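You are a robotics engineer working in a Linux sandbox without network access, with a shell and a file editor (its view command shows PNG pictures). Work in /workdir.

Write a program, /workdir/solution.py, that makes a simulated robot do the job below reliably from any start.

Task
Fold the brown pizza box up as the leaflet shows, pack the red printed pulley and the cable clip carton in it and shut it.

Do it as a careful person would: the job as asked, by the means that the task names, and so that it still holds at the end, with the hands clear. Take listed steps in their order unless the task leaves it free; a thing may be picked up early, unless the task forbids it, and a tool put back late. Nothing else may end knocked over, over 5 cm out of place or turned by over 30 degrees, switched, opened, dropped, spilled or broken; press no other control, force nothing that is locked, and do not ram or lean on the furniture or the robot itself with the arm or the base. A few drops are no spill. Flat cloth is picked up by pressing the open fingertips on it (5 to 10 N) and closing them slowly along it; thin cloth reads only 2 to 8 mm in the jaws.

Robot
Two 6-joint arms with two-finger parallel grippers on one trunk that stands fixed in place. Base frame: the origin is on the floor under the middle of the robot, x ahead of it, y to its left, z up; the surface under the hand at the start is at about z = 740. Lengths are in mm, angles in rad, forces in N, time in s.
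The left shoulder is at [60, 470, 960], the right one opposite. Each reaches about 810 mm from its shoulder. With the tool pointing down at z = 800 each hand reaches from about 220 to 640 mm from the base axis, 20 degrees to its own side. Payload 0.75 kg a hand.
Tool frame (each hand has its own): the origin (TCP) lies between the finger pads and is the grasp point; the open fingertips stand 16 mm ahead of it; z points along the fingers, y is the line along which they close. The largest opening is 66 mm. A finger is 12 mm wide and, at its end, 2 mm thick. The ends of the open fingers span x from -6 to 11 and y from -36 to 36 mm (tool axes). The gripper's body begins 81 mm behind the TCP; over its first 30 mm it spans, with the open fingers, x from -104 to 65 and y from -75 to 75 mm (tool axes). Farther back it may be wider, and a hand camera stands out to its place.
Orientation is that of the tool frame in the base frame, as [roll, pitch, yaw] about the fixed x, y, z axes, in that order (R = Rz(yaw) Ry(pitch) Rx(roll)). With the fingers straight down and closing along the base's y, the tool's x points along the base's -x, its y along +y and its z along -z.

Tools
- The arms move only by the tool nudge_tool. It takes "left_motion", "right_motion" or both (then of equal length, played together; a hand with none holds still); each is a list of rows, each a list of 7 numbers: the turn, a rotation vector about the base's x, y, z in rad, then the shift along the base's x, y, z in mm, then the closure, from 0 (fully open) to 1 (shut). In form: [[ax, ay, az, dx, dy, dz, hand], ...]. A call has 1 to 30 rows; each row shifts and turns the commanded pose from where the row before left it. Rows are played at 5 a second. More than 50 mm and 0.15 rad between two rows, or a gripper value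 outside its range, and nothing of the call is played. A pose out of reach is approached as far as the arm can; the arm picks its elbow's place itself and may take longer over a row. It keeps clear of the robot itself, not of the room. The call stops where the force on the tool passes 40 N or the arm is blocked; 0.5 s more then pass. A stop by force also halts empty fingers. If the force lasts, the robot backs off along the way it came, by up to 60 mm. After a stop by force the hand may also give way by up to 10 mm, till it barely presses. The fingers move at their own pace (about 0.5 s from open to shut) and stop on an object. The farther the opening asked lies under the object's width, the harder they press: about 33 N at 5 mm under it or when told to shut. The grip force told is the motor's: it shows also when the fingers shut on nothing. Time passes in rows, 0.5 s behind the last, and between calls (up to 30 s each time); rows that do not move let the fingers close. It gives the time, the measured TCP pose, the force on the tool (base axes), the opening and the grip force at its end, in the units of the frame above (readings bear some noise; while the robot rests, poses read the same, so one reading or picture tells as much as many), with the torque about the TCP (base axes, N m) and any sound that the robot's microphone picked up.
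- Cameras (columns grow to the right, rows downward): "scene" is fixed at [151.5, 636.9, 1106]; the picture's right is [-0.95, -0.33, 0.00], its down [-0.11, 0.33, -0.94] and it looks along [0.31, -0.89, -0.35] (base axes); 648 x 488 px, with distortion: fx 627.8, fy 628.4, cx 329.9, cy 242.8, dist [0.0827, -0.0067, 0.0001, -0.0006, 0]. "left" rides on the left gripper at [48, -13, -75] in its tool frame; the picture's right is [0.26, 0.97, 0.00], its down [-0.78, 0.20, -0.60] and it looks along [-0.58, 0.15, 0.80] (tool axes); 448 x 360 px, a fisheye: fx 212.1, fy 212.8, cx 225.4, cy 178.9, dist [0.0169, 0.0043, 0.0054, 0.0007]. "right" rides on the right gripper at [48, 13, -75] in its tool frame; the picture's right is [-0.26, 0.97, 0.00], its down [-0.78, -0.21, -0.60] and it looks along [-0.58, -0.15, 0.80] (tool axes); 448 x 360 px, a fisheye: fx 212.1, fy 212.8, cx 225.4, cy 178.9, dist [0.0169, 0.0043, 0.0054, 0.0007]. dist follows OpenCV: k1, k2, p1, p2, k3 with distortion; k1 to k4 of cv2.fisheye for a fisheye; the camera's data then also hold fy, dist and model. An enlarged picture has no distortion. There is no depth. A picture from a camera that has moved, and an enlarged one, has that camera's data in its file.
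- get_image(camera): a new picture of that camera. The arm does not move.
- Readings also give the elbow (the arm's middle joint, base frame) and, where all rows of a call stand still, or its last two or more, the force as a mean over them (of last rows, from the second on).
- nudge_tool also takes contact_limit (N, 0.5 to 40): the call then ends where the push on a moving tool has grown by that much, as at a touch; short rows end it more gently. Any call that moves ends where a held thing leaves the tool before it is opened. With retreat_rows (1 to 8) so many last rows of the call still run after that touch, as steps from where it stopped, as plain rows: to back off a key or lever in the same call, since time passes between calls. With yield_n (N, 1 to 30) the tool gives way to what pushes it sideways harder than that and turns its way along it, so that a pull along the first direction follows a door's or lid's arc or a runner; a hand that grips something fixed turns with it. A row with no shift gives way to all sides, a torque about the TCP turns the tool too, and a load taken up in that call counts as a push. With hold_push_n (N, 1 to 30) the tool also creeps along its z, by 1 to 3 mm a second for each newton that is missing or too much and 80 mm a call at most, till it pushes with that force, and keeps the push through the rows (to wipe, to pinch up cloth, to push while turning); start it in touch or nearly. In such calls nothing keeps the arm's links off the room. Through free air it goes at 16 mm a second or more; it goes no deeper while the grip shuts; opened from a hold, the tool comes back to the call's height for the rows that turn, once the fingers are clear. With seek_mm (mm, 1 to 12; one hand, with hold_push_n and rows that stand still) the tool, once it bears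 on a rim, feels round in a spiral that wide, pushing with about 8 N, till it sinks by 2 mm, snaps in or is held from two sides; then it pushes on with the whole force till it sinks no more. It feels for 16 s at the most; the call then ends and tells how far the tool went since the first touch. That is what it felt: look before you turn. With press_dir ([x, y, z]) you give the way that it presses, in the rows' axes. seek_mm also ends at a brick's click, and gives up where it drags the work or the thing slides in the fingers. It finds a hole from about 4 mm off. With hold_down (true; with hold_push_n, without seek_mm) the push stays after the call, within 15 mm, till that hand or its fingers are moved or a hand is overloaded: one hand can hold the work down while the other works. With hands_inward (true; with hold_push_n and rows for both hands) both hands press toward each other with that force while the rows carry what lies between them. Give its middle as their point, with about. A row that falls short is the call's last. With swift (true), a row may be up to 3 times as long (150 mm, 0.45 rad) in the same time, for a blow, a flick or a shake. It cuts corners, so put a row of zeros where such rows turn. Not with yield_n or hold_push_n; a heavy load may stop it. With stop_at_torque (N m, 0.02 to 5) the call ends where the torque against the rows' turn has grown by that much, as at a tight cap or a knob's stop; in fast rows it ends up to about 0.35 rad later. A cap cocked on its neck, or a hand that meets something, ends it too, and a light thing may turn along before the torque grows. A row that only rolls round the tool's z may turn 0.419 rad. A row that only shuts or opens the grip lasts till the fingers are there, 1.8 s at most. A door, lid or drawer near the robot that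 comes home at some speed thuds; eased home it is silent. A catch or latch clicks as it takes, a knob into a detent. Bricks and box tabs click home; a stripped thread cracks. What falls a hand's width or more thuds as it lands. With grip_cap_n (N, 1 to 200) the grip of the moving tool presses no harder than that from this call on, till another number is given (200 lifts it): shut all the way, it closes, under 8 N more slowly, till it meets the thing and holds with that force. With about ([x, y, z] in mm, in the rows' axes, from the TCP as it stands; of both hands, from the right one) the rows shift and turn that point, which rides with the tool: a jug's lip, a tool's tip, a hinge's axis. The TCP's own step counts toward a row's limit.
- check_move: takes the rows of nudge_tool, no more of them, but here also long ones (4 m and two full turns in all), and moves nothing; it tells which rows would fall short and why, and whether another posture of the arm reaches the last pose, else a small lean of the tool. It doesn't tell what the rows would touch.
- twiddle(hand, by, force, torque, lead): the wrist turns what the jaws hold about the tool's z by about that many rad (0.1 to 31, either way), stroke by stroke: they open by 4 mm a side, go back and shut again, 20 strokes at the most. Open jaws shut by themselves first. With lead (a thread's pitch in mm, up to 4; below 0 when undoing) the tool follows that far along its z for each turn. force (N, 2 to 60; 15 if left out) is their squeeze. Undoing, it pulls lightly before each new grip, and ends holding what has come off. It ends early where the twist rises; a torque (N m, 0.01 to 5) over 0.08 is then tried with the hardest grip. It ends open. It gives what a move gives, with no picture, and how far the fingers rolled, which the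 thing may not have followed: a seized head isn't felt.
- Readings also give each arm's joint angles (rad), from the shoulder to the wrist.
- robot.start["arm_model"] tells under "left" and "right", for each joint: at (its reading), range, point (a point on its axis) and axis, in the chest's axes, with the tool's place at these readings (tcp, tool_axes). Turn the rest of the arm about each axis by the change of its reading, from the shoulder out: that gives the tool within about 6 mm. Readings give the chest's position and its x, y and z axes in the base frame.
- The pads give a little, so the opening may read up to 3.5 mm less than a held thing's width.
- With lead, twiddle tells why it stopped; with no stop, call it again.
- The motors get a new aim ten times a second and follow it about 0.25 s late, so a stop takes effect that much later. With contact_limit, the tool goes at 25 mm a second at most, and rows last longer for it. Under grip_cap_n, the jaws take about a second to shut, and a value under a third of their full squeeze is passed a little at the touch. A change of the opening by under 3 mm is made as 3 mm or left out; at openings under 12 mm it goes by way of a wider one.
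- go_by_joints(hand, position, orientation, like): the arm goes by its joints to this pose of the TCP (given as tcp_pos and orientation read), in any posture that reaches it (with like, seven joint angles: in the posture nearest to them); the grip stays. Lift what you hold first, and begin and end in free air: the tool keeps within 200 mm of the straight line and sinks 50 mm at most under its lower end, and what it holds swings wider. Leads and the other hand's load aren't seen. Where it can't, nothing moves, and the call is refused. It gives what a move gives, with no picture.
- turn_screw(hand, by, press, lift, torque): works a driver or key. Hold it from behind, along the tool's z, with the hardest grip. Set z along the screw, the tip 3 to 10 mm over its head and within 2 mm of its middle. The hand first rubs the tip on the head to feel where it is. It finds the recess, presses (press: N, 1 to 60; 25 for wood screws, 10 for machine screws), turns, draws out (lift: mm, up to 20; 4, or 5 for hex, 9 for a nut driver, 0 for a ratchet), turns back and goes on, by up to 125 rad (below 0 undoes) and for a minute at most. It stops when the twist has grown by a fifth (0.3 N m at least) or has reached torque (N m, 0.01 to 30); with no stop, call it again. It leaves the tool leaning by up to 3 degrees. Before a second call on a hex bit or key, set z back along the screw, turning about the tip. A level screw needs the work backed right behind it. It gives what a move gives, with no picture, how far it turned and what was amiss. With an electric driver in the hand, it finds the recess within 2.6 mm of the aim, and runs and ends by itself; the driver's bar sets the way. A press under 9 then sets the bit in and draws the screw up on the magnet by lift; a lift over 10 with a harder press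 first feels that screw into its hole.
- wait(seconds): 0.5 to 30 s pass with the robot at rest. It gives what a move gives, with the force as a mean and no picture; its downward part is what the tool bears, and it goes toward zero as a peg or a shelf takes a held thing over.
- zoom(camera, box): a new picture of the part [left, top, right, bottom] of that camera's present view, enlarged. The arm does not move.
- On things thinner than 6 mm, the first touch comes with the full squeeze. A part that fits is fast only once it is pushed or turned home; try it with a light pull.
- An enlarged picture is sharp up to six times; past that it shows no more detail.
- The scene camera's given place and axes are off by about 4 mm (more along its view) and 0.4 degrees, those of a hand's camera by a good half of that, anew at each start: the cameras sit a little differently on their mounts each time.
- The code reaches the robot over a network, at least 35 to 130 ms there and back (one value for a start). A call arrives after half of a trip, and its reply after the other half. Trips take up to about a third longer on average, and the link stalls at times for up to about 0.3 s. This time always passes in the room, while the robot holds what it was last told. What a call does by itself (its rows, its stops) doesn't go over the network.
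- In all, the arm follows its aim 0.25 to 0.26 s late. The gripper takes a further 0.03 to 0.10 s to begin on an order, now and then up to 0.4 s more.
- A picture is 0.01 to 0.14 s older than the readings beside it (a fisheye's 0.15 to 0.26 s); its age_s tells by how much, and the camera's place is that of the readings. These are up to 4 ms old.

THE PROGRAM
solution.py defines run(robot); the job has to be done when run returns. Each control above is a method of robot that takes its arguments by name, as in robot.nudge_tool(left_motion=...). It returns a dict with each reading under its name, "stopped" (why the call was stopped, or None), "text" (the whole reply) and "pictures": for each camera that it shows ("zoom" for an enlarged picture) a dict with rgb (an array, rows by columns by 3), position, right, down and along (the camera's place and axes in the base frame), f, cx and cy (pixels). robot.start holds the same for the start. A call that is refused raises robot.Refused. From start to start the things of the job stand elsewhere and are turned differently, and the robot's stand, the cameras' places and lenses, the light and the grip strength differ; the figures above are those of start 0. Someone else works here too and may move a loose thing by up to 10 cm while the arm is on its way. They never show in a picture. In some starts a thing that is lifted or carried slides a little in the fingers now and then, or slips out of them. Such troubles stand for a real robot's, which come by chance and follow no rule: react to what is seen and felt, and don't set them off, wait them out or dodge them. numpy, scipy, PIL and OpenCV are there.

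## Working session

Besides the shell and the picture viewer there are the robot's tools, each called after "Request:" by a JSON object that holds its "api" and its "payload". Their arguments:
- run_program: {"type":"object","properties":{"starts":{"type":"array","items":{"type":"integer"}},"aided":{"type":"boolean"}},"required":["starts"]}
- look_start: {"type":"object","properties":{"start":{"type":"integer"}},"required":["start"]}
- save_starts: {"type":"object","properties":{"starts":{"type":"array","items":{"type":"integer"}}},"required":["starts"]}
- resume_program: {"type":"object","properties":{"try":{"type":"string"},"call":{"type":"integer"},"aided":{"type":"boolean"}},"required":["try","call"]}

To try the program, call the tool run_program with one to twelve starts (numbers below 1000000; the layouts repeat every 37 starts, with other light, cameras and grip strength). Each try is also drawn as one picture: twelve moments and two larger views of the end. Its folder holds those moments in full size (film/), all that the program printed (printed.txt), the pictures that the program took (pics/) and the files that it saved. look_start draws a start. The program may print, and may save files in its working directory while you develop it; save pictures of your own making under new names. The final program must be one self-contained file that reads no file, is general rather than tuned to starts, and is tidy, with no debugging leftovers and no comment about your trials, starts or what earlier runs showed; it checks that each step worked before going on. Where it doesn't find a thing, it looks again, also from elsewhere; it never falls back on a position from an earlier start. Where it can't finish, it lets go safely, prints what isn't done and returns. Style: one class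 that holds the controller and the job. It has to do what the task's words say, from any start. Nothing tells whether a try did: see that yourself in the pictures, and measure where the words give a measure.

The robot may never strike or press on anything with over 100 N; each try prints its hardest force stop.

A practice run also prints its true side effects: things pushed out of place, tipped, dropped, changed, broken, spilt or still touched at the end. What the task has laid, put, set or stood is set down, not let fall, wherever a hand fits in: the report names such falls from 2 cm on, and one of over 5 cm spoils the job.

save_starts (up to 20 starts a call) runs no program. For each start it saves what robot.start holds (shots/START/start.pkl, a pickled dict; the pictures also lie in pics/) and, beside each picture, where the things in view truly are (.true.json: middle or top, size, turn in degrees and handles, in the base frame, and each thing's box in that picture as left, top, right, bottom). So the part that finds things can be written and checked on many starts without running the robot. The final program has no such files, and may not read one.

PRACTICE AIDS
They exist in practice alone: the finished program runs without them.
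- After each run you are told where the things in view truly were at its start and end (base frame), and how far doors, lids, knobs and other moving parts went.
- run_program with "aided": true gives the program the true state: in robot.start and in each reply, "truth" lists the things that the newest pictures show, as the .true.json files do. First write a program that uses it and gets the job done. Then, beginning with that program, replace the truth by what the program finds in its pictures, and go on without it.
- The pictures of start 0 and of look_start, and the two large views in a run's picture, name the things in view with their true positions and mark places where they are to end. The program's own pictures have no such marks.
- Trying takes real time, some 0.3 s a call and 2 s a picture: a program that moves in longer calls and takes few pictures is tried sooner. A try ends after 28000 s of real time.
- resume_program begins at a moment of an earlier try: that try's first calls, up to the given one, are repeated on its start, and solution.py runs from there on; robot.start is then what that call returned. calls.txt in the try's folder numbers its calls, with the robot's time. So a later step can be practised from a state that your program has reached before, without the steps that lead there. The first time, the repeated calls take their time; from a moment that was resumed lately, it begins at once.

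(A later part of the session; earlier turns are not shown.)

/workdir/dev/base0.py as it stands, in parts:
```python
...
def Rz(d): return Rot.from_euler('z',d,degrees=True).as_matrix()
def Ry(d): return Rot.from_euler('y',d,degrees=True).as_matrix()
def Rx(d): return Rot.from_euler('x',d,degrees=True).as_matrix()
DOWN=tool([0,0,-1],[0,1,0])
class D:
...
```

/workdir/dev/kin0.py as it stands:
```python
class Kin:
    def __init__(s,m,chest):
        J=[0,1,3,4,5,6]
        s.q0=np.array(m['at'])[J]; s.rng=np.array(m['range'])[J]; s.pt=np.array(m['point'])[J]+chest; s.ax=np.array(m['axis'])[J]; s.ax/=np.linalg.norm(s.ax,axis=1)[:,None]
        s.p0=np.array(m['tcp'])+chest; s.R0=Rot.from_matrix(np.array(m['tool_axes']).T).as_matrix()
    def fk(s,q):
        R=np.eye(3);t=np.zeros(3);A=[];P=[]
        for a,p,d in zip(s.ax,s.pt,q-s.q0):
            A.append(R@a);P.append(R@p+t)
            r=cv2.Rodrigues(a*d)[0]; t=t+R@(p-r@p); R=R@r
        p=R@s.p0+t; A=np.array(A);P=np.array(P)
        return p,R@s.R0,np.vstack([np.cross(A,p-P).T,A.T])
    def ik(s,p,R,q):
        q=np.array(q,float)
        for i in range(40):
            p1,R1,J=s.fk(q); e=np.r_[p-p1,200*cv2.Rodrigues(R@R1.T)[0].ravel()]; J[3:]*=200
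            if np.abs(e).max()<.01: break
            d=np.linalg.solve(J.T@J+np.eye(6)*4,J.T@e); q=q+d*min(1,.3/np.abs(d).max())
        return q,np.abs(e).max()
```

Request:
{"api": "run_program", "payload": {"starts": [9]}}

```text
start 9: the program did not end by itself; ended at 22535 s after 21826 calls; force stops 0; side effects: none; picture: runs/007_start9/film.png
truly, at the start (base frame, mm): brown pizza box middle [393.0, 12.0, 741.0], turned 178.0 degrees; red printed pulley middle [570.0, -9.0, 748.0], turned 13.0 degrees; brown pizza box inside top [393.0, 11.0, 743.0], turned 178.0 degrees; cable clip carton middle [612.0, -105.0, 748.0], turned 76.0 degrees; brown pizza box right front ear middle [291.0, 128.0, 741.0], turned to -0.0 degrees (shut 90.0, open 0.0); brown pizza box front wall middle [396.0, 123.0, 741.0], turned to -0.0 degrees (shut 90.0, open 0.0); brown pizza box wall top middle [397.0, 151.0, 741.0], turned to -0.0 degrees (shut 90.0, open 0.0); brown pizza box right side middle [287.0, 16.0, 741.0], turned to 0.0 degrees (shut 90.0, open 0.0); brown pizza box inner wall middle [398.0, 179.0, 741.0], turned to 0.0 degrees (shut 90.0, open 0.0); brown pizza box left front ear middle [502.0, 121.0, 741.0], turned to -0.0 degrees (shut 90.0, open 0.0); brown pizza box left side middle [499.0, 9.0, 741.0], turned to 0.0 degrees (shut 90.0, open 0.0); brown pizza box right back ear middle [283.0, -95.0, 741.0], turned to 0.0 degrees (shut 90.0, open 0.0); brown pizza box back wall middle [389.0, -99.0, 741.0], turned to -0.0 degrees (shut 90.0, open 0.0); brown pizza box right lid wing middle [290.0, -205.0, 741.0], turned to 0.0 degrees (shut 90.0, open 0.0); brown pizza box lid middle [386.0, -205.0, 741.0], turned to 0.0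 degrees (shut 90.0, open 0.0); red scrap tray middle [455.0, 295.0, 754.0], turned -90.0 degrees
truly, at the end (base frame, mm): brown pizza box middle [393.0, 12.0, 741.0], turned 178.0 degrees; red printed pulley middle [570.0, -9.0, 748.0], turned 13.0 degrees; brown pizza box inside top [393.0, 11.0, 743.0], turned 178.0 degrees; cable clip carton middle [612.0, -105.0, 748.0], turned 76.0 degrees; brown pizza box right front ear middle [291.0, 128.0, 741.0], turned to -0.0 degrees (shut 90.0, open 0.0); brown pizza box right side middle [287.0, 16.0, 741.0], turned to 0.0 degrees (shut 90.0, open 0.0); brown pizza box wall top middle [397.0, 151.0, 741.0], turned to -0.0 degrees (shut 90.0, open 0.0); brown pizza box front wall middle [396.0, 123.0, 741.0], turned to -0.0 degrees (shut 90.0, open 0.0); brown pizza box inner wall middle [398.0, 179.0, 741.0], turned to 0.0 degrees (shut 90.0, open 0.0); brown pizza box right back ear middle [283.0, -95.0, 741.0], turned to 0.0 degrees (shut 90.0, open 0.0); red scrap tray middle [455.0, 295.0, 754.0], turned -90.0 degrees; brown pizza box left front ear middle [502.0, 121.0, 741.0], turned to -0.0 degrees (shut 90.0, open 0.0); brown pizza box lid flap middle [382.0, -306.0, 741.0], turned to 0.0 degrees (shut 90.0, open 0.0); brown pizza box right lid wing middle [290.0, -205.0, 741.0], turned to 0.0 degrees (shut 90.0, open 0.0); brown pizza box back wall middle [389.0, -99.0, 741.0], turned to -0.0 degrees (shut 90.0, open 0.0); brown pizza box left side middle [499.0, 9.0, 741.0], turned to 0.0 degrees (shut 90.0, open 0.0)
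truly, parts that move: brown pizza box right front ear turns from 90 (shut) to 0 (open) degrees: -0 at the start, -0 to -0 on the way, -0 at the end; brown pizza box front wall turns from 90 (shut) to 0 (open) degrees: -0 at the start, -0 to -0 on the way, -0 at the end; brown pizza box wall top turns from 90 (shut) to 0 (open) degrees: -0 at the start, -0 to -0 on the way, -0 at the end; brown pizza box right side turns from 90 (shut) to 0 (open) degrees: 0 at the start, 0 to 0 on the way, 0 at the end; brown pizza box inner wall turns from 90 (shut) to 0 (open) degrees: 0 at the start, 0 to 0 on the way, 0 at the end; brown pizza box left front ear turns from 90 (shut) to 0 (open) degrees: -0 at the start, -0 to -0 on the way, -0 at the end; brown pizza box left side turns from 90 (shut) to 0 (open) degrees: 0 at the start, 0 to 0 on the way, 0 at the end; brown pizza box right back ear turns from 90 (shut) to 0 (open) degrees: 0 at the start, 0 to 0 on the way, 0 at the end
 l p [517.1 190.  797. ] err [-2.9  0.  -3. ] rot [0.1 0.6 0.2] F [ 0.9 -1.2  1.4] w 0.0
 l p [239.8 171.3 799.9] err [-0.2  1.3 -0.1] rot [0.4 0.2 0.4] F [ 0.1 -0.7  1. ] w 0.0
   ! left hand out of reach, approached as far as the arm can: row 1 (row 1: the arm would meet the robot's body; short by 20.0 mm and 0.0 rad)
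   ! left hand out of reach, approached as far as the arm can: row 1 (row 1: the arm would meet the robot's body; short by 4.0 mm and 0.0 rad)
   ! left hand out of reach, approached as far as the arm can: row 1 (row 1: the arm would meet the robot's body; short by 5.0 mm and 0.0 rad)
   ! left hand out of reach, approached as far as the arm can: row 1 (row 1: the arm would meet the robot's body; short by 5.0 mm and 0.0 rad)
```

```bash
cd /workdir; cat > dev/an1.py <<'EOF'
import glob
exec(open('dev/base0.py').read()); exec(open('dev/kin0.py').read())
m,log=pickle.load(open(sorted(glob.glob('runs/*/log.pkl'))[-1],'rb'))
for h in ['left']:
    K=Kin(m[h],np.array([0,0,960.])); prev=None; rows=[]
    for i,(tag,cmd,r) in enumerate(log):
        q=np.array(r[h+'_joint angles'])[[0,1,3,4,5,6]]
        pm,Rm=np.array(r[h+'_tcp_pos']),Rot.from_euler('xyz',r[h+'_orientation']).as_matrix()
        qm,_=K.ik(pm,Rm,q)
        qc,e=K.ik(*cmd[h],q); p,R,J=K.fk(q)
        tau=J[:3].T@r[h+'_force']/1000+J[3:].T@r[h+'_ft_torque']
        if 3<i<52: print(tag,cmd[h][0][2],pm[2],((qm-qc)*1000).round(),tau,np.array(r[h+'_force']))
EOF
python3 dev/an1.py | sed 's/\. / /g; s/  */ /g'
```

```text
free 794.9629875997863 799.3 [ -2 -12 -8 -358 20 356.] [-0.2 0.5 -0.2 0 -0 0 ] [ 1.7 -0.8 -1.7]
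free 834.9137739292515 840.2 [ -2 -11 1 -2 18 8.] [ 0.6 0.3 1.3 -0.1 0.8 0 ] [-4 2 0.5]
free 840.9430712625691 838.6 [ -4 10 -18 -32 44 31.] [-0.6 0.4 -0.9 -0 -0.6 -0 ] [ 3.6 -2 -1.9]
free 846.6853971681284 845.4 [ 7 5 -13 -50 24 51.] [-0.2 0.6 -0.9 0.1 -0.6 -0 ] [ 3.5 -2.9 -2.2]
free 846.871381595862 846.7 [ 6 3 -16 -62 29 62.] [-0.5 0.6 -0.8 -0 -0.5 -0.1] [ 3.6 -2 -2.1]
free 853.0258020452154 857.7 [ 5 -11 2 -7 15 13.] [ 0.2 -0.1 0.9 -0.1 0.6 0 ] [-2.9 2.2 0.9]
free 826.298776503234 824.9 [ -4 15 -18 6 35 -5.] [-0.1 0.4 -1.3 0.2 -0.9 0 ] [ 4 -3.3 -2.4]
free 837.2447837365913 832.9 [ -3 17 -10 -3 32 -1.] [-0.3 0.8 -0.1 -0.2 -0.4 -0 ] [ 1.8 -0.6 -2.4]
wait 837.2447837365913 834.1 [ -3 15 -11 -2 33 -1.] [-0.4 0.5 -0.3 -0.2 -0.4 -0 ] [ 2.3 -0.5 -1.7]
free 837.8045030222014 834.7 [ -5 16 -14 -1 32 -1.] [-0.4 0.3 -0.7 -0.1 -0.7 -0 ] [ 2.6 -1.2 -1.6]
free 802.0158821118611 806.7 [-3 -8 -5 3 33 -9.] [0.4 0.3 1.3 0 0.9 0 ] [-3.4 1.8 0.8]
free 823.5028308058199 824.5 [ 5 1 -10 -18 23 23.] [ 0.3 0.2 0.7 -0.2 0.3 -0 ] [-2.2 0.9 0.1]
free 824.007709354719 829.0 [ 6 -10 -7 -24 28 34.] [ 0.7 -0.3 1.2 -0.2 1 -0 ] [-4.5 2.1 2 ]
free 824.6255380635524 830.8 [ 5 -7 -15 -15 17 23.] [ 0.1 -0.7 -0.8 0.2 -0.3 -0 ] [ 1 -1.1 1 ]
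free 846.7685556534501 845.1 [ -2 17 -25 -7 43 7.] [-0.1 -0.2 -1.7 0.3 -0.8 0 ] [ 4.1 -3.4 -0.8]
free 842.5574941448997 848.3 [ -2 -14 -5 -7 35 1.] [-0.3 -0.2 0.9 -0.1 0.6 0 ] [-1.6 3.1 1.4]
free 844.6771048701862 850.4 [ -4 -10 -10 7 36 -11.] [-0.1 -0.2 1.2 -0.1 0.7 0 ] [-2.7 3.7 1.4]
free 842.7086380109464 849.6 [ 4 -12 -12 -11 37 8.] [ 0.1 -0.3 0.4 -0 0.4 -0 ] [-1.4 1.4 1.4]
free 831.216537500788 836.3 [ 3 -13 2 -14 19 22.] [ 0.9 0.2 1.1 -0 0.8 0 ] [-3.9 1.2 0.6]
wait 831.216537500788 836.6 [ 3 -11 -2 -12 22 20.] [ 0.3 0.1 1 -0.2 0.6 -0 ] [-3.2 2 0.4]
free 858.2603817822153 855.7 [ 6 15 -21 -21 34 20.] [-0.2 0.3 -1.2 0.2 -0.8 0 ] [ 4 -2.8 -1.6]
free 853.0219043203101 850.1 [ 5 15 -20 -19 38 30.] [-0.6 0.6 -1 0 -0.8 -0 ] [ 4.5 -1.9 -2.2]
free 854.0654878152444 848.6 [ 5 16 -12 -15 34 21.] [-0.1 1.2 -0 0 -0.3 0 ] [ 2.4 -1.6 -3.1]
free 820.8009224290732 826.2 [ 1 -7 -8 -8 23 19.] [ 0.7 0.3 1.5 -0.2 0.9 0 ] [-4.7 2.1 0.7]
free 818.3201606420049 815.0 [ 5 17 -23 -25 41 27.] [-0.6 0.6 -1.1 0.1 -0.9 0 ] [ 4.9 -2.3 -2.7]
free 822.4493080184989 819.0 [ -0 18 -23 -26 37 26.] [-0.3 1.1 -0.6 0 -0.7 -0 ] [ 3.8 -2.3 -3.4]
free 823.9155587028803 820.4 [ 0 16 -18 -17 30 22.] [-0.6 0.5 -1.4 0.2 -1 0 ] [ 5.2 -2.6 -2.5]
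free 836.1319744637473 834.5 [ 2 16 -24 -9 42 12.] [-0.5 0.6 -0.9 0 -0.6 0 ] [ 3.7 -2.2 -2.1]
free 840.1899171119203 838.1 [ 5 12 -18 -27 30 30.] [-0.3 0.7 -0.9 0 -0.6 -0.1] [ 4 -2.1 -2.6]
free 841.2412599137762 839.8 [ 11 10 -16 -23 16 30.] [-0.3 0.5 -1.2 0.1 -0.9 -0 ] [ 4.1 -2.5 -2.8]
wait 841.2412599137762 839.9 [ 11 8 -13 -23 16 31.] [-0.3 1.1 -0.5 -0 -0.8 0 ] [ 3.2 -1.9 -3.7]
free 839.1614221008139 841.5 [ 10 -0 -15 -30 24 35.] [-0.2 0.3 -0.2 -0.1 -0.3 -0 ] [ 1.2 -0.4 -1 ]
free 852.0866673137998 856.5 [ 5 -7 -5 -6 21 10.] [ 0.5 0.2 1.3 -0.1 0.8 0 ] [-4.1 1.7 0.4]
free 796.1429951878596 798.2 [ -2 -0 -18 -41 39 36.] [-0.1 0.4 -0.3 0 -0.1 -0 ] [ 1.7 -1.1 -1.2]
free 784.5175407345835 791.1 [ 2 -16 -7 -74 24 72.] [-0.3 -0.8 -0.3 0 -0 0 ] [0 0.9 2.1]
free 783.789973497568 792.2 [ 6 -17 -11 -89 21 82.] [-0.2 -0.6 -0.3 -0 -0.2 -0 ] [0 0.5 1.3]
free 831.2115962041602 827.0 [ 9 13 -9 -15 28 27.] [-0.3 0.8 0 -0 -0.4 0 ] [ 1.2 -0.6 -2.5]
free 852.0476535559173 857.6 [ -3 -6 -10 3 26 -8.] [ 0.2 0.5 1.4 -0.1 0.7 0 ] [-3.3 2.8 -0.4]
free 857.5846719349768 863.0 [-0 -8 -4 7 23 -9.] [-0.3 0.5 1.8 -0.3 1 -0 ] [-3.6 4.8 -0.1]
free 857.6037875948908 863.0 [ -3 -4 -13 3 28 -5.] [-0.1 0.7 1.8 -0.2 1 -0 ] [-3.6 4.2 -0.6]
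free 805.6648293981411 804.2 [ -5 5 -14 -17 39 8.] [-0.5 0.9 -0.6 -0.1 -0.4 -0 ] [ 3.5 -2.1 -3.1]
wait 805.6648293981411 804.3 [ -5 4 -14 -17 39 9.] [-0.1 0.8 -0.8 -0 -0.4 -0 ] [ 3.1 -3.1 -3.1]
free 833.6454793684379 837.4 [ 2 -11 2 -11 19 12.] [ 0.5 -0.2 1.1 -0.1 0.8 0 ] [-3.8 2 1.4]
free 842.3411244924996 836.8 [ 5 21 -25 -30 38 30.] [ 0 0.4 -1.2 0.2 -0.8 -0 ] [ 4.1 -3.4 -1.9]
free 843.7510643507193 837.1 [ -0 21 -18 -19 32 21.] [-0 1.5 0.8 -0.1 -0.1 0 ] [ 0.1 -0.3 -3.5]
free 796.7019239797111 804.8 [ 0 -8 -23 -21 32 22.] [-0.1 -0.8 -0.4 0 0.1 -0.1] [0.4 0.3 2 ]
free 837.0274565968348 843.1 [ 7 -4 -13 -0 27 14.] [ 0.3 -0 1.1 -0 0.7 0.1] [-3.4 2.3 1 ]
free 841.6824104592639 839.4 [ 8 24 -30 -12 40 22.] [ 0 0.5 -1 0.1 -0.8 -0.1] [ 3.3 -3.2 -2.4]
```

```bash
cd /workdir
stat -c '%y %n' runs/*/solution.py runs/*/film.png runs/*/printed.txt | sort | cut -c12-19,36-; ls runs/007_start9; sed -n '1,130p' runs/007_start9/calls.txt | cut -c1-200 | awk 'NR<8 || NR>75' | head -40; wc runs/007_start9/printed.txt
```

```text
00:00:00 runs/002_start0/film.png
00:00:00 runs/003_start0/film.png
00:00:00 runs/004_start0/film.png
00:00:00 runs/005_start0/film.png
00:00:00 runs/006_start0/film.png
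00:00:00 runs/007_start9/film.png
20:45:38 runs/002_start0/solution.py
20:45:49 runs/002_start0/printed.txt
20:47:02 runs/003_start0/solution.py
20:47:08 runs/003_start0/printed.txt
20:50:15 runs/004_start0/solution.py
20:52:15 runs/004_start0/printed.txt
20:53:36 runs/005_start0/solution.py
20:54:11 runs/005_start0/printed.txt
20:57:34 runs/006_start0/solution.py
21:00:38 runs/006_start0/printed.txt
21:02:53 runs/007_start9/solution.py
21:04:37 runs/007_start9/printed.txt
calls.txt
film
film.png
pics
printed.txt
solution.py
1 2.0 s nudge_tool
2 4.2 s nudge_tool
3 5.2 s go_by_joints
4 6.2 s nudge_tool
5 7.4 s wait
6 8.2 s nudge_tool
7 9.5 s wait
76 82.7 s wait
77 83.5 s nudge_tool
78 84.8 s wait
79 85.6 s nudge_tool
80 86.8 s wait
81 87.7 s nudge_tool
82 88.9 s wait
83 89.7 s nudge_tool
84 90.9 s wait
85 91.8 s nudge_tool
86 93.0 s wait
87 93.8 s nudge_tool
88 95.1 s wait
89 95.9 s nudge_tool
90 97.1 s wait
91 98.0 s nudge_tool
92 99.2 s wait
93 100.0 s nudge_tool
94 101.3 s wait
95 102.1 s nudge_tool
96 103.3 s wait
97 104.2 s nudge_tool
98 105.4 s wait
99 106.2 s nudge_tool
100 107.5 s wait
101 108.3 s nudge_tool
102 109.5 s wait
103 110.3 s nudge_tool
104 111.6 s wait
105 112.4 s nudge_tool
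106 113.7 s wait
107 114.5 s nudge_tool
108 115.7 s wait
  6 167 751 runs/007_start9/printed.txt
```

```bash
cd /workdir; cat > dev/an1.py <<'EOF'
import glob
exec(open('dev/base0.py').read()); exec(open('dev/kin0.py').read())
m,log=pickle.load(open('runs/006_start0/log.pkl','rb'))
for h in ['left','right']:
    K=Kin(m[h],np.array([0,0,960.])); ref=None
    for i,(tag,cmd,r) in enumerate([l for l in log if l[0]=='press'][2:8]):
        q=np.array(r[h+'_joint angles'])[[0,1,3,4,5,6]]
        pm,Rm=np.array(r[h+'_tcp_pos']),Rot.from_euler('xyz',r[h+'_orientation']).as_matrix()
        qm,_=K.ik(pm,Rm,q)
        qc,e=K.ik(*cmd[h],q); p,R,J=K.fk(q)
        if ref is None: ref=(qm-qc,np.array(r[h+'_force']),np.array(r[h+'_ft_torque']))
        F=r[h+'_force']-ref[1]
        tau=J[:3].T@F/1000+J[3:].T@np.cross(R@[0.004,0,0.016],F)
        print(h[0],cmd[h][0][2],pm[2],((qm-qc-ref[0])*1000).round(),tau,F)
EOF
python3 dev/an1.py | sed 's/\. / /g; s/  */ /g'
cat > dev/e1.py <<'EOF'
def run(robot):
    d=D(robot)
    p0,R0=d.cmd['left']
    def chk(p,R):
        w=Rot.from_matrix(R@R0.T).as_rotvec()
        return robot.check_move(left_motion=[[*w,*(np.array([p[0],p[1],p0[2]])-p0),1],[0,0,0,0,0,p[2]-p0[2],1]])
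    r=chk([240,170,755],Rx(15)@Ry(-20)@DOWN); print({k:v for k,v in r.items() if k!='pictures'})
    for name,R in (('down',DOWN),('rail along x',Rz(-90)@DOWN),('rail along x, tilt20',Ry(-20)@Rz(-90)@DOWN),('rail x tilt -y 25',Rx(-25)@Rz(-90)@DOWN),('tilt20',Ry(-20)@DOWN)):
        print(name,[(x,'short' not in chk([x,80,755],R)['text']) for x in (200,220,240,260,280,300)])
    robot.zoom(camera='scene',box=[0,0,60,40])
EOF
cat dev/base0.py dev/e1.py > solution.py
```

```text
l 760.0 765.4 [0 0 0 0 0 0.] [0 0 0 0 0 0.] [0 0 0.]
l 755.0 760.0 [-0 0 1 -1 1 -1.] [ 0.4 -0.2 0 0.1 0.1 0 ] [-0.8 -0.4 0.7]
l 750.0 756.0 [-0 -1 -0 -3 2 2.] [0.5 0.2 0.4 0.1 0.2 0 ] [-1.2 -0.3 0 ]
l 745.0 755.1 [ -1 -12 2 -4 8 3.] [ 0.4 -2.7 0.5 0.1 1.2 -0 ] [-5.1 3.3 8.8]
l 740.0 754.9 [ -3 -23 4 -5 17 6.] [ 0.8 -6.4 1.4 0.2 2.8 -0 ] [-12.3 8.5 21 ]
l 735.0 754.7 [ -5 -35 6 -6 25 5.] [-0.3 -8.9 1.6 -0.1 3.5 -0 ] [-14.6 13.6 28.6]
r 760.0 761.3 [0 0 0 0 0 0.] [0 0 0 0 0 0.] [0 0 0.]
r 755.0 759.4 [ 0 -6 -1 -3 5 6.] [ 0.4 -2.1 -0.5 0.2 0.3 0 ] [-1.9 -1.2 5.1]
r 750.0 759.0 [ -1 -17 2 4 7 -0.] [-0 -5.2 -0.8 0.2 0.9 -0 ] [-4.2 -5.3 13.3]
r 745.0 758.9 [ -2 -25 0 4 12 0.] [-0.1 -7.5 -1.5 0.3 1.1 0 ] [-5.3 -6.9 18.7]
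r 740.0 758.6 [ -1 -33 -3 6 10 -0.] [-0.2 -9.6 -1.7 0.3 1.4 -0 ] [-6.9 -9.4 23.9]
r 735.0 758.6 [ -1 -43 -3 4 14 3.] [ -0.1 -11.3 -2.3 0.5 1.5 0 ] [ -7.7 -10 27.6]
```

Request:
{"api": "run_program", "payload": {"starts": [9,2]}}

```text
start 9: the program ran to its end; ended at 4 s after 32 calls; force stops 0; side effects: none; picture: runs/008_start9/film.png
truly, at the start (base frame, mm): brown pizza box middle [393.0, 12.0, 741.0], turned 178.0 degrees; red printed pulley middle [570.0, -9.0, 748.0], turned 13.0 degrees; brown pizza box inside top [393.0, 11.0, 743.0], turned 178.0 degrees; cable clip carton middle [612.0, -105.0, 748.0], turned 76.0 degrees; brown pizza box right front ear middle [291.0, 128.0, 741.0], turned to -0.0 degrees (shut 90.0, open 0.0); brown pizza box front wall middle [396.0, 123.0, 741.0], turned to -0.0 degrees (shut 90.0, open 0.0); brown pizza box wall top middle [397.0, 151.0, 741.0], turned to -0.0 degrees (shut 90.0, open 0.0); brown pizza box right side middle [287.0, 16.0, 741.0], turned to 0.0 degrees (shut 90.0, open 0.0); brown pizza box inner wall middle [398.0, 179.0, 741.0], turned to 0.0 degrees (shut 90.0, open 0.0); brown pizza box left front ear middle [502.0, 121.0, 741.0], turned to -0.0 degrees (shut 90.0, open 0.0); brown pizza box left side middle [499.0, 9.0, 741.0], turned to 0.0 degrees (shut 90.0, open 0.0); brown pizza box right back ear middle [283.0, -95.0, 741.0], turned to 0.0 degrees (shut 90.0, open 0.0); brown pizza box back wall middle [389.0, -99.0, 741.0], turned to -0.0 degrees (shut 90.0, open 0.0); brown pizza box right lid wing middle [290.0, -205.0, 741.0], turned to 0.0 degrees (shut 90.0, open 0.0); brown pizza box lid middle [386.0, -205.0, 741.0], turned to 0.0 degrees (shut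 90.0, open 0.0); red scrap tray middle [455.0, 295.0, 754.0], turned -90.0 degrees
truly, at the end (base frame, mm): brown pizza box middle [393.0, 12.0, 741.0], turned 178.0 degrees; red printed pulley middle [570.0, -9.0, 748.0], turned 13.0 degrees; brown pizza box inside top [393.0, 11.0, 743.0], turned 178.0 degrees; cable clip carton middle [612.0, -105.0, 748.0], turned 76.0 degrees; brown pizza box right front ear middle [291.0, 128.0, 741.0], turned to -0.0 degrees (shut 90.0, open 0.0); brown pizza box front wall middle [396.0, 123.0, 741.0], turned to -0.0 degrees (shut 90.0, open 0.0); brown pizza box wall top middle [397.0, 151.0, 741.0], turned to -0.0 degrees (shut 90.0, open 0.0); brown pizza box right side middle [287.0, 16.0, 741.0], turned to 0.0 degrees (shut 90.0, open 0.0); brown pizza box inner wall middle [398.0, 179.0, 741.0], turned to 0.0 degrees (shut 90.0, open 0.0); brown pizza box left front ear middle [502.0, 121.0, 741.0], turned to -0.0 degrees (shut 90.0, open 0.0); brown pizza box left side middle [499.0, 9.0, 741.0], turned to 0.0 degrees (shut 90.0, open 0.0); brown pizza box right back ear middle [283.0, -95.0, 741.0], turned to 0.0 degrees (shut 90.0, open 0.0); brown pizza box back wall middle [389.0, -99.0, 741.0], turned to -0.0 degrees (shut 90.0, open 0.0); brown pizza box right lid wing middle [290.0, -205.0, 741.0], turned to 0.0 degrees (shut 90.0, open 0.0); brown pizza box lid middle [386.0, -205.0, 741.0], turned to 0.0 degrees (shut 90.0, open 0.0); red scrap tray middle [455.0, 295.0, 754.0], turned -90.0 degrees
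truly, parts that move: brown pizza box right front ear turns from 90 (shut) to 0 (open) degrees: -0 at the start, -0 to -0 on the way, -0 at the end; brown pizza box front wall turns from 90 (shut) to 0 (open) degrees: -0 at the start, -0 to -0 on the way, -0 at the end; brown pizza box wall top turns from 90 (shut) to 0 (open) degrees: -0 at the start, -0 to -0 on the way, -0 at the end; brown pizza box right side turns from 90 (shut) to 0 (open) degrees: 0 at the start, 0 to 0 on the way, 0 at the end; brown pizza box inner wall turns from 90 (shut) to 0 (open) degrees: 0 at the start, 0 to 0 on the way, 0 at the end; brown pizza box left front ear turns from 90 (shut) to 0 (open) degrees: -0 at the start, -0 to -0 on the way, -0 at the end; brown pizza box left side turns from 90 (shut) to 0 (open) degrees: 0 at the start, 0 to 0 on the way, 0 at the end; brown pizza box right back ear turns from 90 (shut) to 0 (open) degrees: 0 at the start, 0 to 0 on the way, 0 at the end
{'stopped': None, 'text': "left hand would fall short: row 2 (row 2: the arm would meet the robot's body; short by 32.0 mm and 0.0 rad; no clear posture reaches the last pose from here; it does with the tool turned by [-0.349, 0.401, -0.035] rad about the base axes)", 'left hand would fall short': "row 2 (row 2: the arm would meet the robot's body; short by 32.0 mm and 0.0 rad; no clear posture reaches the last pose from here; it does with the tool turned by [-0.349, 0.401, -0.035] rad about the base axes)"}
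down [(200, False), (220, False), (240, True), (260, True), (280, True), (300, True)]
rail along x [(200, False), (220, False), (240, True), (260, True), (280, True), (300, True)]
rail along x, tilt20 [(200, False), (220, False), (240, False), (260, False), (280, False), (300, True)]
rail x tilt -y 25 [(200, False), (220, False), (240, False), (260, True), (280, True), (300, True)]
tilt20 [(200, False), (220, False), (240, False), (260, False), (280, True), (300, True)]

start 2: the program ran to its end; ended at 4 s after 32 calls; force stops 0; side effects: none; picture: runs/008_start2/film.png
truly, at the start (base frame, mm): brown pizza box middle [416.0, 74.0, 741.0], turned -180.0 degrees; red printed pulley middle [619.0, -61.0, 748.0], turned 167.0 degrees; brown pizza box inside top [416.0, 72.0, 743.0], turned -180.0 degrees; cable clip carton middle [584.0, 223.0, 748.0], turned 111.0 degrees; purple bed glue middle [287.0, -635.0, 787.0], turned -90.0 degrees; bed cleaner bottle middle [350.0, -590.0, 789.0], turned -90.0 degrees; red oil bottle middle [287.0, -700.0, 784.0], turned -90.0 degrees; orange dusting brush middle [287.0, -765.0, 782.0], turned -90.0 degrees; brown pizza box inner wall middle [415.0, 240.0, 741.0], turned to 0.0 degrees (shut 90.0, open 0.0); brown pizza box wall top middle [415.0, 213.0, 741.0], turned to -0.0 degrees (shut 90.0, open 0.0); brown pizza box front wall middle [415.0, 185.0, 741.0], turned to -0.0 degrees (shut 90.0, open 0.0); red scrap tray middle [505.0, 395.0, 754.0], turned -90.0 degrees; brown pizza box left front ear middle [521.0, 187.0, 741.0], turned to -0.0 degrees (shut 90.0, open 0.0); brown pizza box right front ear middle [309.0, 186.0, 741.0], turned to -0.0 degrees (shut 90.0, open 0.0);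 teal caddy middle [495.0, -491.0, 757.0], turned -90.0 degrees; white carrying handle middle [325.0, -445.0, 790.0], turned 0.0 degrees
truly, at the end (base frame, mm): brown pizza box middle [416.0, 74.0, 741.0], turned -180.0 degrees; red printed pulley middle [619.0, -61.0, 748.0], turned 167.0 degrees; brown pizza box inside top [416.0, 72.0, 743.0], turned -180.0 degrees; cable clip carton middle [584.0, 223.0, 748.0], turned 111.0 degrees; purple bed glue middle [287.0, -635.0, 787.0], turned -90.0 degrees; bed cleaner bottle middle [350.0, -590.0, 789.0], turned -90.0 degrees; red oil bottle middle [287.0, -700.0, 784.0], turned -90.0 degrees; orange dusting brush middle [287.0, -765.0, 782.0], turned -90.0 degrees; brown pizza box inner wall middle [415.0, 240.0, 741.0], turned to 0.0 degrees (shut 90.0, open 0.0); brown pizza box wall top middle [415.0, 213.0, 741.0], turned to -0.0 degrees (shut 90.0, open 0.0); brown pizza box front wall middle [415.0, 185.0, 741.0], turned to -0.0 degrees (shut 90.0, open 0.0); red scrap tray middle [505.0, 395.0, 754.0], turned -90.0 degrees; brown pizza box left front ear middle [521.0, 187.0, 741.0], turned to -0.0 degrees (shut 90.0, open 0.0); brown pizza box right front ear middle [309.0, 186.0, 741.0], turned to -0.0 degrees (shut 90.0, open 0.0); teal caddy middle [495.0, -491.0, 757.0], turned -90.0 degrees; white carrying handle middle [325.0, -445.0, 790.0], turned 0.0 degrees
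truly, parts that move: brown pizza box inner wall turns from 90 (shut) to 0 (open) degrees: 0 at the start, 0 to 0 on the way, 0 at the end; brown pizza box wall top turns from 90 (shut) to 0 (open) degrees: -0 at the start, -0 to -0 on the way, -0 at the end; brown pizza box front wall turns from 90 (shut) to 0 (open) degrees: -0 at the start, -0 to -0 on the way, -0 at the end; brown pizza box left front ear turns from 90 (shut) to 0 (open) degrees: -0 at the start, -0 to -0 on the way, -0 at the end; brown pizza box right front ear turns from 90 (shut) to 0 (open) degrees: -0 at the start, -0 to -0 on the way, -0 at the end
{'stopped': None, 'text': "left hand would fall short: row 2 (row 2: the arm would meet the robot's body; short by 34.0 mm and 0.0 rad; no clear posture reaches the last pose from here; it does with the tool turned by [-0.349, 0.401, -0.035] rad about the base axes)", 'left hand would fall short': "row 2 (row 2: the arm would meet the robot's body; short by 34.0 mm and 0.0 rad; no clear posture reaches the last pose from here; it does with the tool turned by [-0.349, 0.401, -0.035] rad about the base axes)"}
down [(200, False), (220, False), (240, True), (260, True), (280, True), (300, True)]
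rail along x [(200, False), (220, False), (240, True), (260, True), (280, True), (300, True)]
rail along x, tilt20 [(200, False), (220, False), (240, False), (260, False), (280, False), (300, True)]
rail x tilt -y 25 [(200, False), (220, False), (240, False), (260, True), (280, True), (300, True)]
tilt20 [(200, False), (220, False), (240, False), (260, False), (280, True), (300, True)]
```

```bash
cd /workdir; stat -c '%y %n' runs/00[89]*/solution.py runs/00[89]*/printed.txt | sort | cut -c12-19,36-
```

```text
04:57:33 runs/008_start9/solution.py
04:57:33 runs/008_start2/solution.py
04:57:46 runs/008_start9/printed.txt
04:57:46 runs/008_start2/printed.txt
```

```bash
cd /workdir
cd dev; cat > p1_head.py <<'EOF'
"""Fold the pizza box as its leaflet shows, pack the pulley and the carton, and shut it.

Lengths are in mm, forces in N. The box frame has its origin under the middle of the box's floor,
X toward the far side wall and Y toward the front wall.
"""
from types import SimpleNamespace

import cv2
import numpy as np
from scipy.spatial.transform import Rotation

HANDS = ("left", "right")
TABLE = 740.0
CARD = 2.6
EX, EY, EZ = np.eye(3)

# The arms: joints in use, their dead band from friction (rad) and their stiffness (N mm / rad).
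JOINTS = [0, 1, 3, 4, 5, 6]
DEAD_BAND = np.array([3.0, 11.5, 7.0, 3.0, 4.0, 2.0]) * 1e-3
STIFFNESS = np.array([250.0, 260.0, 400.0, 70.0, 140.0, 40.0]) * 1e3
SPAN = 66.0
TIP = np.array([4.0, 0.0, 16.0])


class Trouble(Exception):
    """A step that can't be finished."""


def unit(v):
    v = np.asarray(v, float)
    return v / np.linalg.norm(v)


def spin(vector):
    return cv2.Rodrigues(np.asarray(vector, float))[0]


def turn(axis, degrees):
    return spin(np.asarray(axis, float) * np.radians(degrees))


def rotvec(matrix):
    return Rotation.from_matrix(matrix).as_rotvec()


def frame(rotation=np.eye(3), position=(0, 0, 0)):
    pose = np.eye(4)
    pose[:3, :3], pose[:3, 3] = rotation, position
    return pose


def carry(pose, points):
    return np.asarray(points, float) @ pose[:3, :3].T + pose[:3, 3]


def nudged(pose, twist):
    return frame(spin(twist[3:]) @ pose[:3, :3], pose[:3, 3] + twist[:3])


def twist_between(a, b):
    return np.r_[b[:3, 3] - a[:3, 3], rotvec(b[:3, :3] @ a[:3, :3].T)]


def attitude(yaw, lean_x=0.0, lean_y=0.0):
    """Fingers down, closing along Y turned by yaw, the wrist leaning toward +X and +Y (degrees)."""
    return turn(EX, -lean_y) @ turn(EY, lean_x) @ turn(EZ, yaw) @ np.diag([-1.0, 1.0, -1.0])

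EOF
cat > p2_motion.py <<'EOF'

class Job:
    def __init__(self, robot):
        self.robot = robot
        self.reading = robot.start
        self.arms = {hand: self.make_arm(hand) for hand in HANDS}
        self.start_estimate()
        for hand, arm in self.arms.items():
            arm.goal = self.pose(hand)

    # ------------------------------------------------------------------ the arms

    def make_arm(self, hand):
        model, chest = self.reading["arm_model"][hand], np.array(self.reading["chest position"])
        axes = np.array(model["axis"])[JOINTS]
        home = np.array(model["at"])[JOINTS]
        tool = Rotation.from_matrix(np.array(model["tool_axes"]).T).as_matrix()
        return SimpleNamespace(
            home=home, limits=np.array(model["range"])[JOINTS], points=np.array(model["point"])[JOINTS] + chest,
            axes=axes / np.linalg.norm(axes, axis=1)[:, None], tool=frame(tool, np.array(model["tcp"]) + chest),
            joints=home, command=self.read_pose(hand), goal=None, heading=np.zeros(6), bias=np.zeros(6),
            push=np.zeros(3), width=SPAN)

    def read_pose(self, hand):
        rotation = Rotation.from_euler("xyz", self.reading[hand + "_orientation"]).as_matrix()
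        return frame(rotation, self.reading[hand + "_tcp_pos"])

    def read_joints(self, hand):
        return np.array(self.reading[hand + "_joint angles"])[JOINTS]

    def force(self, hand):
        return np.array(self.reading[hand + "_force"])

    def forward(self, hand, joints):
        """The tool's pose and Jacobian at these joint angles."""
        arm, pose, axes, points = self.arms[hand], np.eye(4), [], []
        for axis, point, angle in zip(arm.axes, arm.points, joints - arm.home):
            axes.append(pose[:3, :3] @ axis)
            points.append(carry(pose, point))
            rotation = spin(axis * angle)
            pose = pose @ frame(rotation, point - rotation @ point)
        pose, axes = pose @ arm.tool, np.array(axes)
        return pose, np.vstack([np.cross(axes, pose[:3, 3] - points).T, axes.T])

    def inverse(self, hand, pose, joints):
        """Joint angles for a pose, sought from the given ones; their Jacobian; what is missing in mm."""
        scale = np.array([1, 1, 1, 200, 200, 200.0])
        for _ in range(30):
            now, jacobian = self.forward(hand, joints)
            error = twist_between(now, pose) * scale
            if np.abs(error).max() < 0.02:
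                break
            weighted = jacobian * scale[:, None]
            step = np.linalg.solve(weighted.T @ weighted + 9 * np.eye(6), weighted.T @ error)
            joints = joints + step * min(1, 0.3 / np.abs(step).max())
        return joints, jacobian, np.abs(error).max()

    def pose(self, hand):
        """Where the tool truly is, by its reading and the offsets found for its joints."""
        jacobian = self.forward(hand, self.read_joints(hand))[1]
        return nudged(self.read_pose(hand), jacobian @ self.joint_offsets(hand))

    def tip(self, hand, finger=0):
        """A fingertip (finger -1 or 1), or the point between both, in the box frame."""
        point = TIP + EY * finger * self.reading[hand + "_gripper_width"] / 2
        return carry(np.linalg.inv(self.box_frame()) @ self.pose(hand), point)

    def aim(self, point, rotation, width=0.0, finger=0, stride=45.0, push=(0, 0, 0), base=None):
        """A waypoint that brings a fingertip to a point of the box frame, pushing with a force."""
        base = self.box_frame() if base is None else base
        position = np.asarray(point, float) - rotation @ (TIP + EY * finger * width / 2)
        return SimpleNamespace(pose=base @ frame(rotation, position), width=width, stride=stride,
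                               push=base[:3, :3] @ np.asarray(push, float))

    def shifted(self, hand, shift=(0, 0, 0), width=None, stride=45.0, push=(0, 0, 0)):
        """A waypoint at the hand's present goal, shifted along the box frame's axes."""
        arm, axes = self.arms[hand], self.box_frame()[:3, :3]
        return SimpleNamespace(pose=nudged(arm.goal, np.r_[axes @ shift, 0, 0, 0]), stride=stride,
                               width=arm.width if width is None else width, push=axes @ np.asarray(push, float))

    def rows_for(self, hand, waypoints):
        """Rows through the waypoints, leading each joint by its friction, its sag and the push."""
        arm, rows = self.arms[hand], []
        for point in waypoints:
            start, start_push, way = arm.goal, arm.push, twist_between(arm.goal, point.pose)
            count = int(max(1, np.ceil(np.linalg.norm(way[:3]) / point.stride - 0.01),
                            np.ceil(np.linalg.norm(way[3:]) / 0.13)))
            for share in np.arange(1, count + 1) / count:
                pose = nudged(start, way * share)
                joints, jacobian, missing = self.inverse(hand, pose, arm.joints)
                if missing > 3 or (joints < arm.limits[:, 0]).any() or (joints > arm.limits[:, 1]).any():
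                    raise Trouble(f"the {hand} hand can't reach {pose[:3, 3].round()}")
                arm.heading = np.clip(arm.heading + (joints - arm.joints) / 0.0015, -1, 1)
                arm.joints, arm.goal, arm.push = joints, pose, start_push + (point.push - start_push) * share
                lead = (arm.bias + DEAD_BAND * arm.heading - self.joint_offsets(hand)
                        + jacobian[:3].T @ arm.push / STIFFNESS)
                command = nudged(pose, jacobian @ lead)
                step = twist_between(arm.command, command)
                parts = int(max(1, np.ceil(np.linalg.norm(step[:3]) / 49.5), np.ceil(np.linalg.norm(step[3:]) / 0.148)))
                rows += [[*(step[3:] / parts), *(step[:3] / parts), 1 - point.width / SPAN]] * parts
                arm.command = command
            arm.width = point.width
        return [[float(value) for value in row] for row in rows]

    def move(self, tracks, free=False, **options):
        """Play waypoints (hand -> list) together. Returns False where the robot ended the move early."""
        saved = {hand: dict(vars(self.arms[hand])) for hand in tracks}
        try:
            rows = {hand: self.rows_for(hand, waypoints) for hand, waypoints in tracks.items()}
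        except Trouble:
            for hand in tracks:
                vars(self.arms[hand]).update(saved[hand])
            raise
        count = max(map(len, rows.values()))
        for hand, listed in rows.items():
            listed += [[0.0] * 6 + listed[-1][6:]] * (count - len(listed))
        for first in range(0, count, 30):
            motion = {hand + "_motion": listed[first:first + 30] for hand, listed in rows.items()}
            self.reading = self.robot.nudge_tool(**motion, **options)
            if self.reading["stopped"] or "short by" in self.reading["text"]:
                for hand in tracks:
                    self.start_afresh(hand)
                return False
        for hand in tracks if free else ():
            self.learn_sag(hand)
        return True

    def start_afresh(self, hand):
        """After a stop the robot's command is the measured pose."""
        arm = self.arms[hand]
        arm.command, arm.goal, arm.joints = self.read_pose(hand), self.pose(hand), self.read_joints(hand)
        arm.heading, arm.push = np.zeros(6), np.zeros(3)

    def learn_sag(self, hand):
        arm = self.arms[hand]
        jacobian = self.forward(hand, arm.joints)[1] * np.array([1, 1, 1, 200, 200, 200.0])[:, None]
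        error = twist_between(self.pose(hand), arm.goal) * [1, 1, 1, 200, 200, 200]
        arm.bias = arm.bias + 0.7 * np.linalg.solve(jacobian.T @ jacobian + 900 * np.eye(6), jacobian.T @ error)

    def lag(self, hand):
        """How far the tool is from its goal, along the box frame's axes."""
        return self.box_frame()[:3, :3].T @ (self.pose(hand)[:3, 3] - self.arms[hand].goal[:3, 3])

    def touch_down(self, hand, gap, push):
        """Lower the hand by about gap till it bears on something, and leave it pushing down."""
        arm, before = self.arms[hand], self.force(hand)[2]
        self.move({hand: [self.shifted(hand, (0, 0, -gap), stride=8), self.shifted(hand, (0, 0, -gap - 1), push=(0, 0, -push))]})
        for _ in range(4):
            if self.force(hand)[2] - before > 0.6 * push:
                arm.goal = frame(arm.goal[:3, :3], arm.goal[:3, 3] + EZ * self.lag(hand)[2])
                return
            self.move({hand: [self.shifted(hand, (0, 0, -3), push=(0, 0, -push))]})
        raise Trouble(f"the {hand} hand finds nothing to bear on")
EOF
cat > p3_stub.py <<'EOF'

    def start_estimate(self):
        self.boxp=np.zeros(3)
    def joint_offsets(self, hand): return np.zeros(6)
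    def box_frame(self): return frame(turn(EZ,self.boxp[2]),[self.boxp[0],self.boxp[1],TABLE])
EOF
cat > harness.py <<'EOF'

import pickle, time, base64, traceback, zlib
np.set_printoptions(precision=1,suppress=True,linewidth=200)
SHORT={'right side':'nS','left side':'fS','right front ear':'nFE','left front ear':'fFE','right back ear':'nBE','left back ear':'fBE','front wall':'FW','wall top':'WT','inner wall':'IW','back wall':'BW','lid':'LID','right lid wing':'nW','left lid wing':'fW','lid flap':'FL'}
class Watchdog(BaseException): pass
class Proxy:
    def __init__(s,robot,calls,limit,simlimit):
        s._r=robot; s.start=robot.start; s.Refused=robot.Refused; s.n=calls; s.n0=calls; s.limit=limit; s.simlimit=simlimit; s.t0=robot.start.get('t',0); s.t=s.t0
        s.out=open('log.txt','w'); s.truth={}; s.pics=[]; s.note(robot.start); s.job=None; s.states={}
    def note(s,r):
        s.fresh=set()
        for t in r.get('truth') or []: s.truth[t['name']]=t; s.fresh.add(t['name'])
    def tr(s):
        b=s.truth.get('brown pizza box')
        if not b: return ''
        return 'box%s %.0f t%s '%(b['centre'],(b['yaw'])%360-180,b.get('tilt'))+' '.join('%s=%.0f'%(v,s.truth['brown pizza box '+k]['now']) for k,v in SHORT.items() if 'brown pizza box '+k in s.fresh and abs(s.truth['brown pizza box '+k]['now'])>1)
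    def log(s,*a):
        print(*a,file=s.out); s.out.flush()
    def __getattr__(s,name):
        def call(**kw):
            s.n+=1
            if s.n-s.n0>s.limit or s.t-s.t0>s.simlimit: raise Watchdog('limit')
            j=s.job
            r=getattr(s._r,name)(**kw); s.note(r); s.t=r.get('t',s.t)
            if name in('get_image','zoom') and j is not None:
                s.pics.append(dict(n=s.n,cam=kw['camera'],pic=list(r['pictures'].values())[0],truth=r.get('truth'),state=s.dump()))
                s.log('#%d pic %s'%(s.n,kw['camera']),s.tr())
            elif 't' in r and j is not None:
                old=j.reading; j.reading=r
                ex=[l for l in r['text'].split('\n') if not l.startswith(('t:','left_','right_','chest','left joints','right joints','stops so far'))]
                s.log('#%d %.0fs'%(s.n,s.t),*['%s tip%s lag%s F%s w%.0f'%(h[0].upper(),j.tip(h),j.lag(h),j.box_frame()[:3,:3].T@j.force(h),r[h+'_gripper_width']) for h in HANDS if h+'_motion' in kw or name=='wait'],s.tr(),*[('!! '+e[:200]) for e in ex])
                j.reading=old
            return r
        return call
    def dump(s):
        d={k:v for k,v in vars(s.job).items() if k!='robot' and not callable(v)}
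        d['reading']={k:v for k,v in d['reading'].items() if k not in('pictures','truth')}
        return zlib.compress(pickle.dumps(d))
    def mark(s,name):
        s.states[name]=(s.n,s.dump()); s.log('== mark',name,'call',s.n); pickle.dump(s.states,open('states.pkl','wb'))
def run(robot):
    P=Proxy(robot,RESUME[0] if RESUME else 0,CALL_LIMIT,SIM_LIMIT)
    if RESUME:
        j=Job.__new__(Job); vars(j).update(pickle.loads(zlib.decompress(base64.b64decode(RESUME[1])))); j.robot=P
    else: j=Job(P)
    P.job=j
    try: experiment(j,P)
    except BaseException as e:
        P.log(traceback.format_exc()[-900:]); print('EXC',repr(e)[:200])
    pickle.dump(P.pics,open('pics.pkl','wb'))
EOF
cat > mk.py <<'EOF'
#!/usr/bin/env python3
# usage: mk.py experiment.py [run_folder mark]
import sys,pickle,base64,os
d='/workdir/dev/'
parts=['p1_head.py','p2_motion.py','p3_vision.py' if os.path.exists(d+'p3_vision.py') else 'p3_stub.py']+(['p4_job.py'] if os.path.exists(d+'p4_job.py') else [])
src=''.join(open(d+p).read() for p in parts)
res=None
if len(sys.argv)>2:
    import glob
    f=glob.glob('/workdir/runs/'+sys.argv[2]+'*/states.pkl')[0]
    n,b=pickle.load(open(f,'rb'))[sys.argv[3]]; res=(n,base64.b64encode(b).decode()); print('resume',f.split('/')[-2],'call',n)
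src+='\nRESUME=%r\nCALL_LIMIT=400\nSIM_LIMIT=700\n'%(res,)+open(d+'harness.py').read()+open(d+sys.argv[1]).read()
compile(src,'s','exec'); open('/workdir/solution.py','w').write(src)
EOF
chmod +x mk.py; cat > e2.py <<'EOF'
CALL_LIMIT=60; SIM_LIMIT=100
def experiment(j,P):
    b=P.truth['brown pizza box']; j.boxp=np.array([b['centre'][0],b['centre'][1],b['yaw']%360-180.])
    H=attitude(0,-10,-35); L=attitude(90,-8,8)
    j.move({'right':[j.aim((10,-45,60),H)],'left':[j.aim((-142,35,60),L,66,1)]},free=True)
    j.move({'right':[j.aim((10,-45,12),H)],'left':[j.aim((-142,35,10),L,66,1)]},free=True)
    j.touch_down('right',9,15)
    j.touch_down('left',10,4)
    z0=j.tip('left',1)[2]; P.log('z0',z0,j.tip('left',1))
    P.mark('a')
    def arc(a,r): return j.aim((-81.5-r*np.cos(np.radians(a)),35,z0+r*np.sin(np.radians(a))),L,66,1,stride=6)
    j.move({'left':[arc(0,46)]})
    for a,r in ((8,45),(20,45),(40,44),(60,42),(90,40)):
        j.move({'left':[arc(a,r)]})
    for a in (90,110,130):
        j.move({'left':[arc(a,40)]})
        j.move({'left':[arc(a-25,42),arc(a-45,52)]})
        j.reading=P.wait(seconds=2)
EOF
./mk.py e2.py
```

```text
(no output)
```

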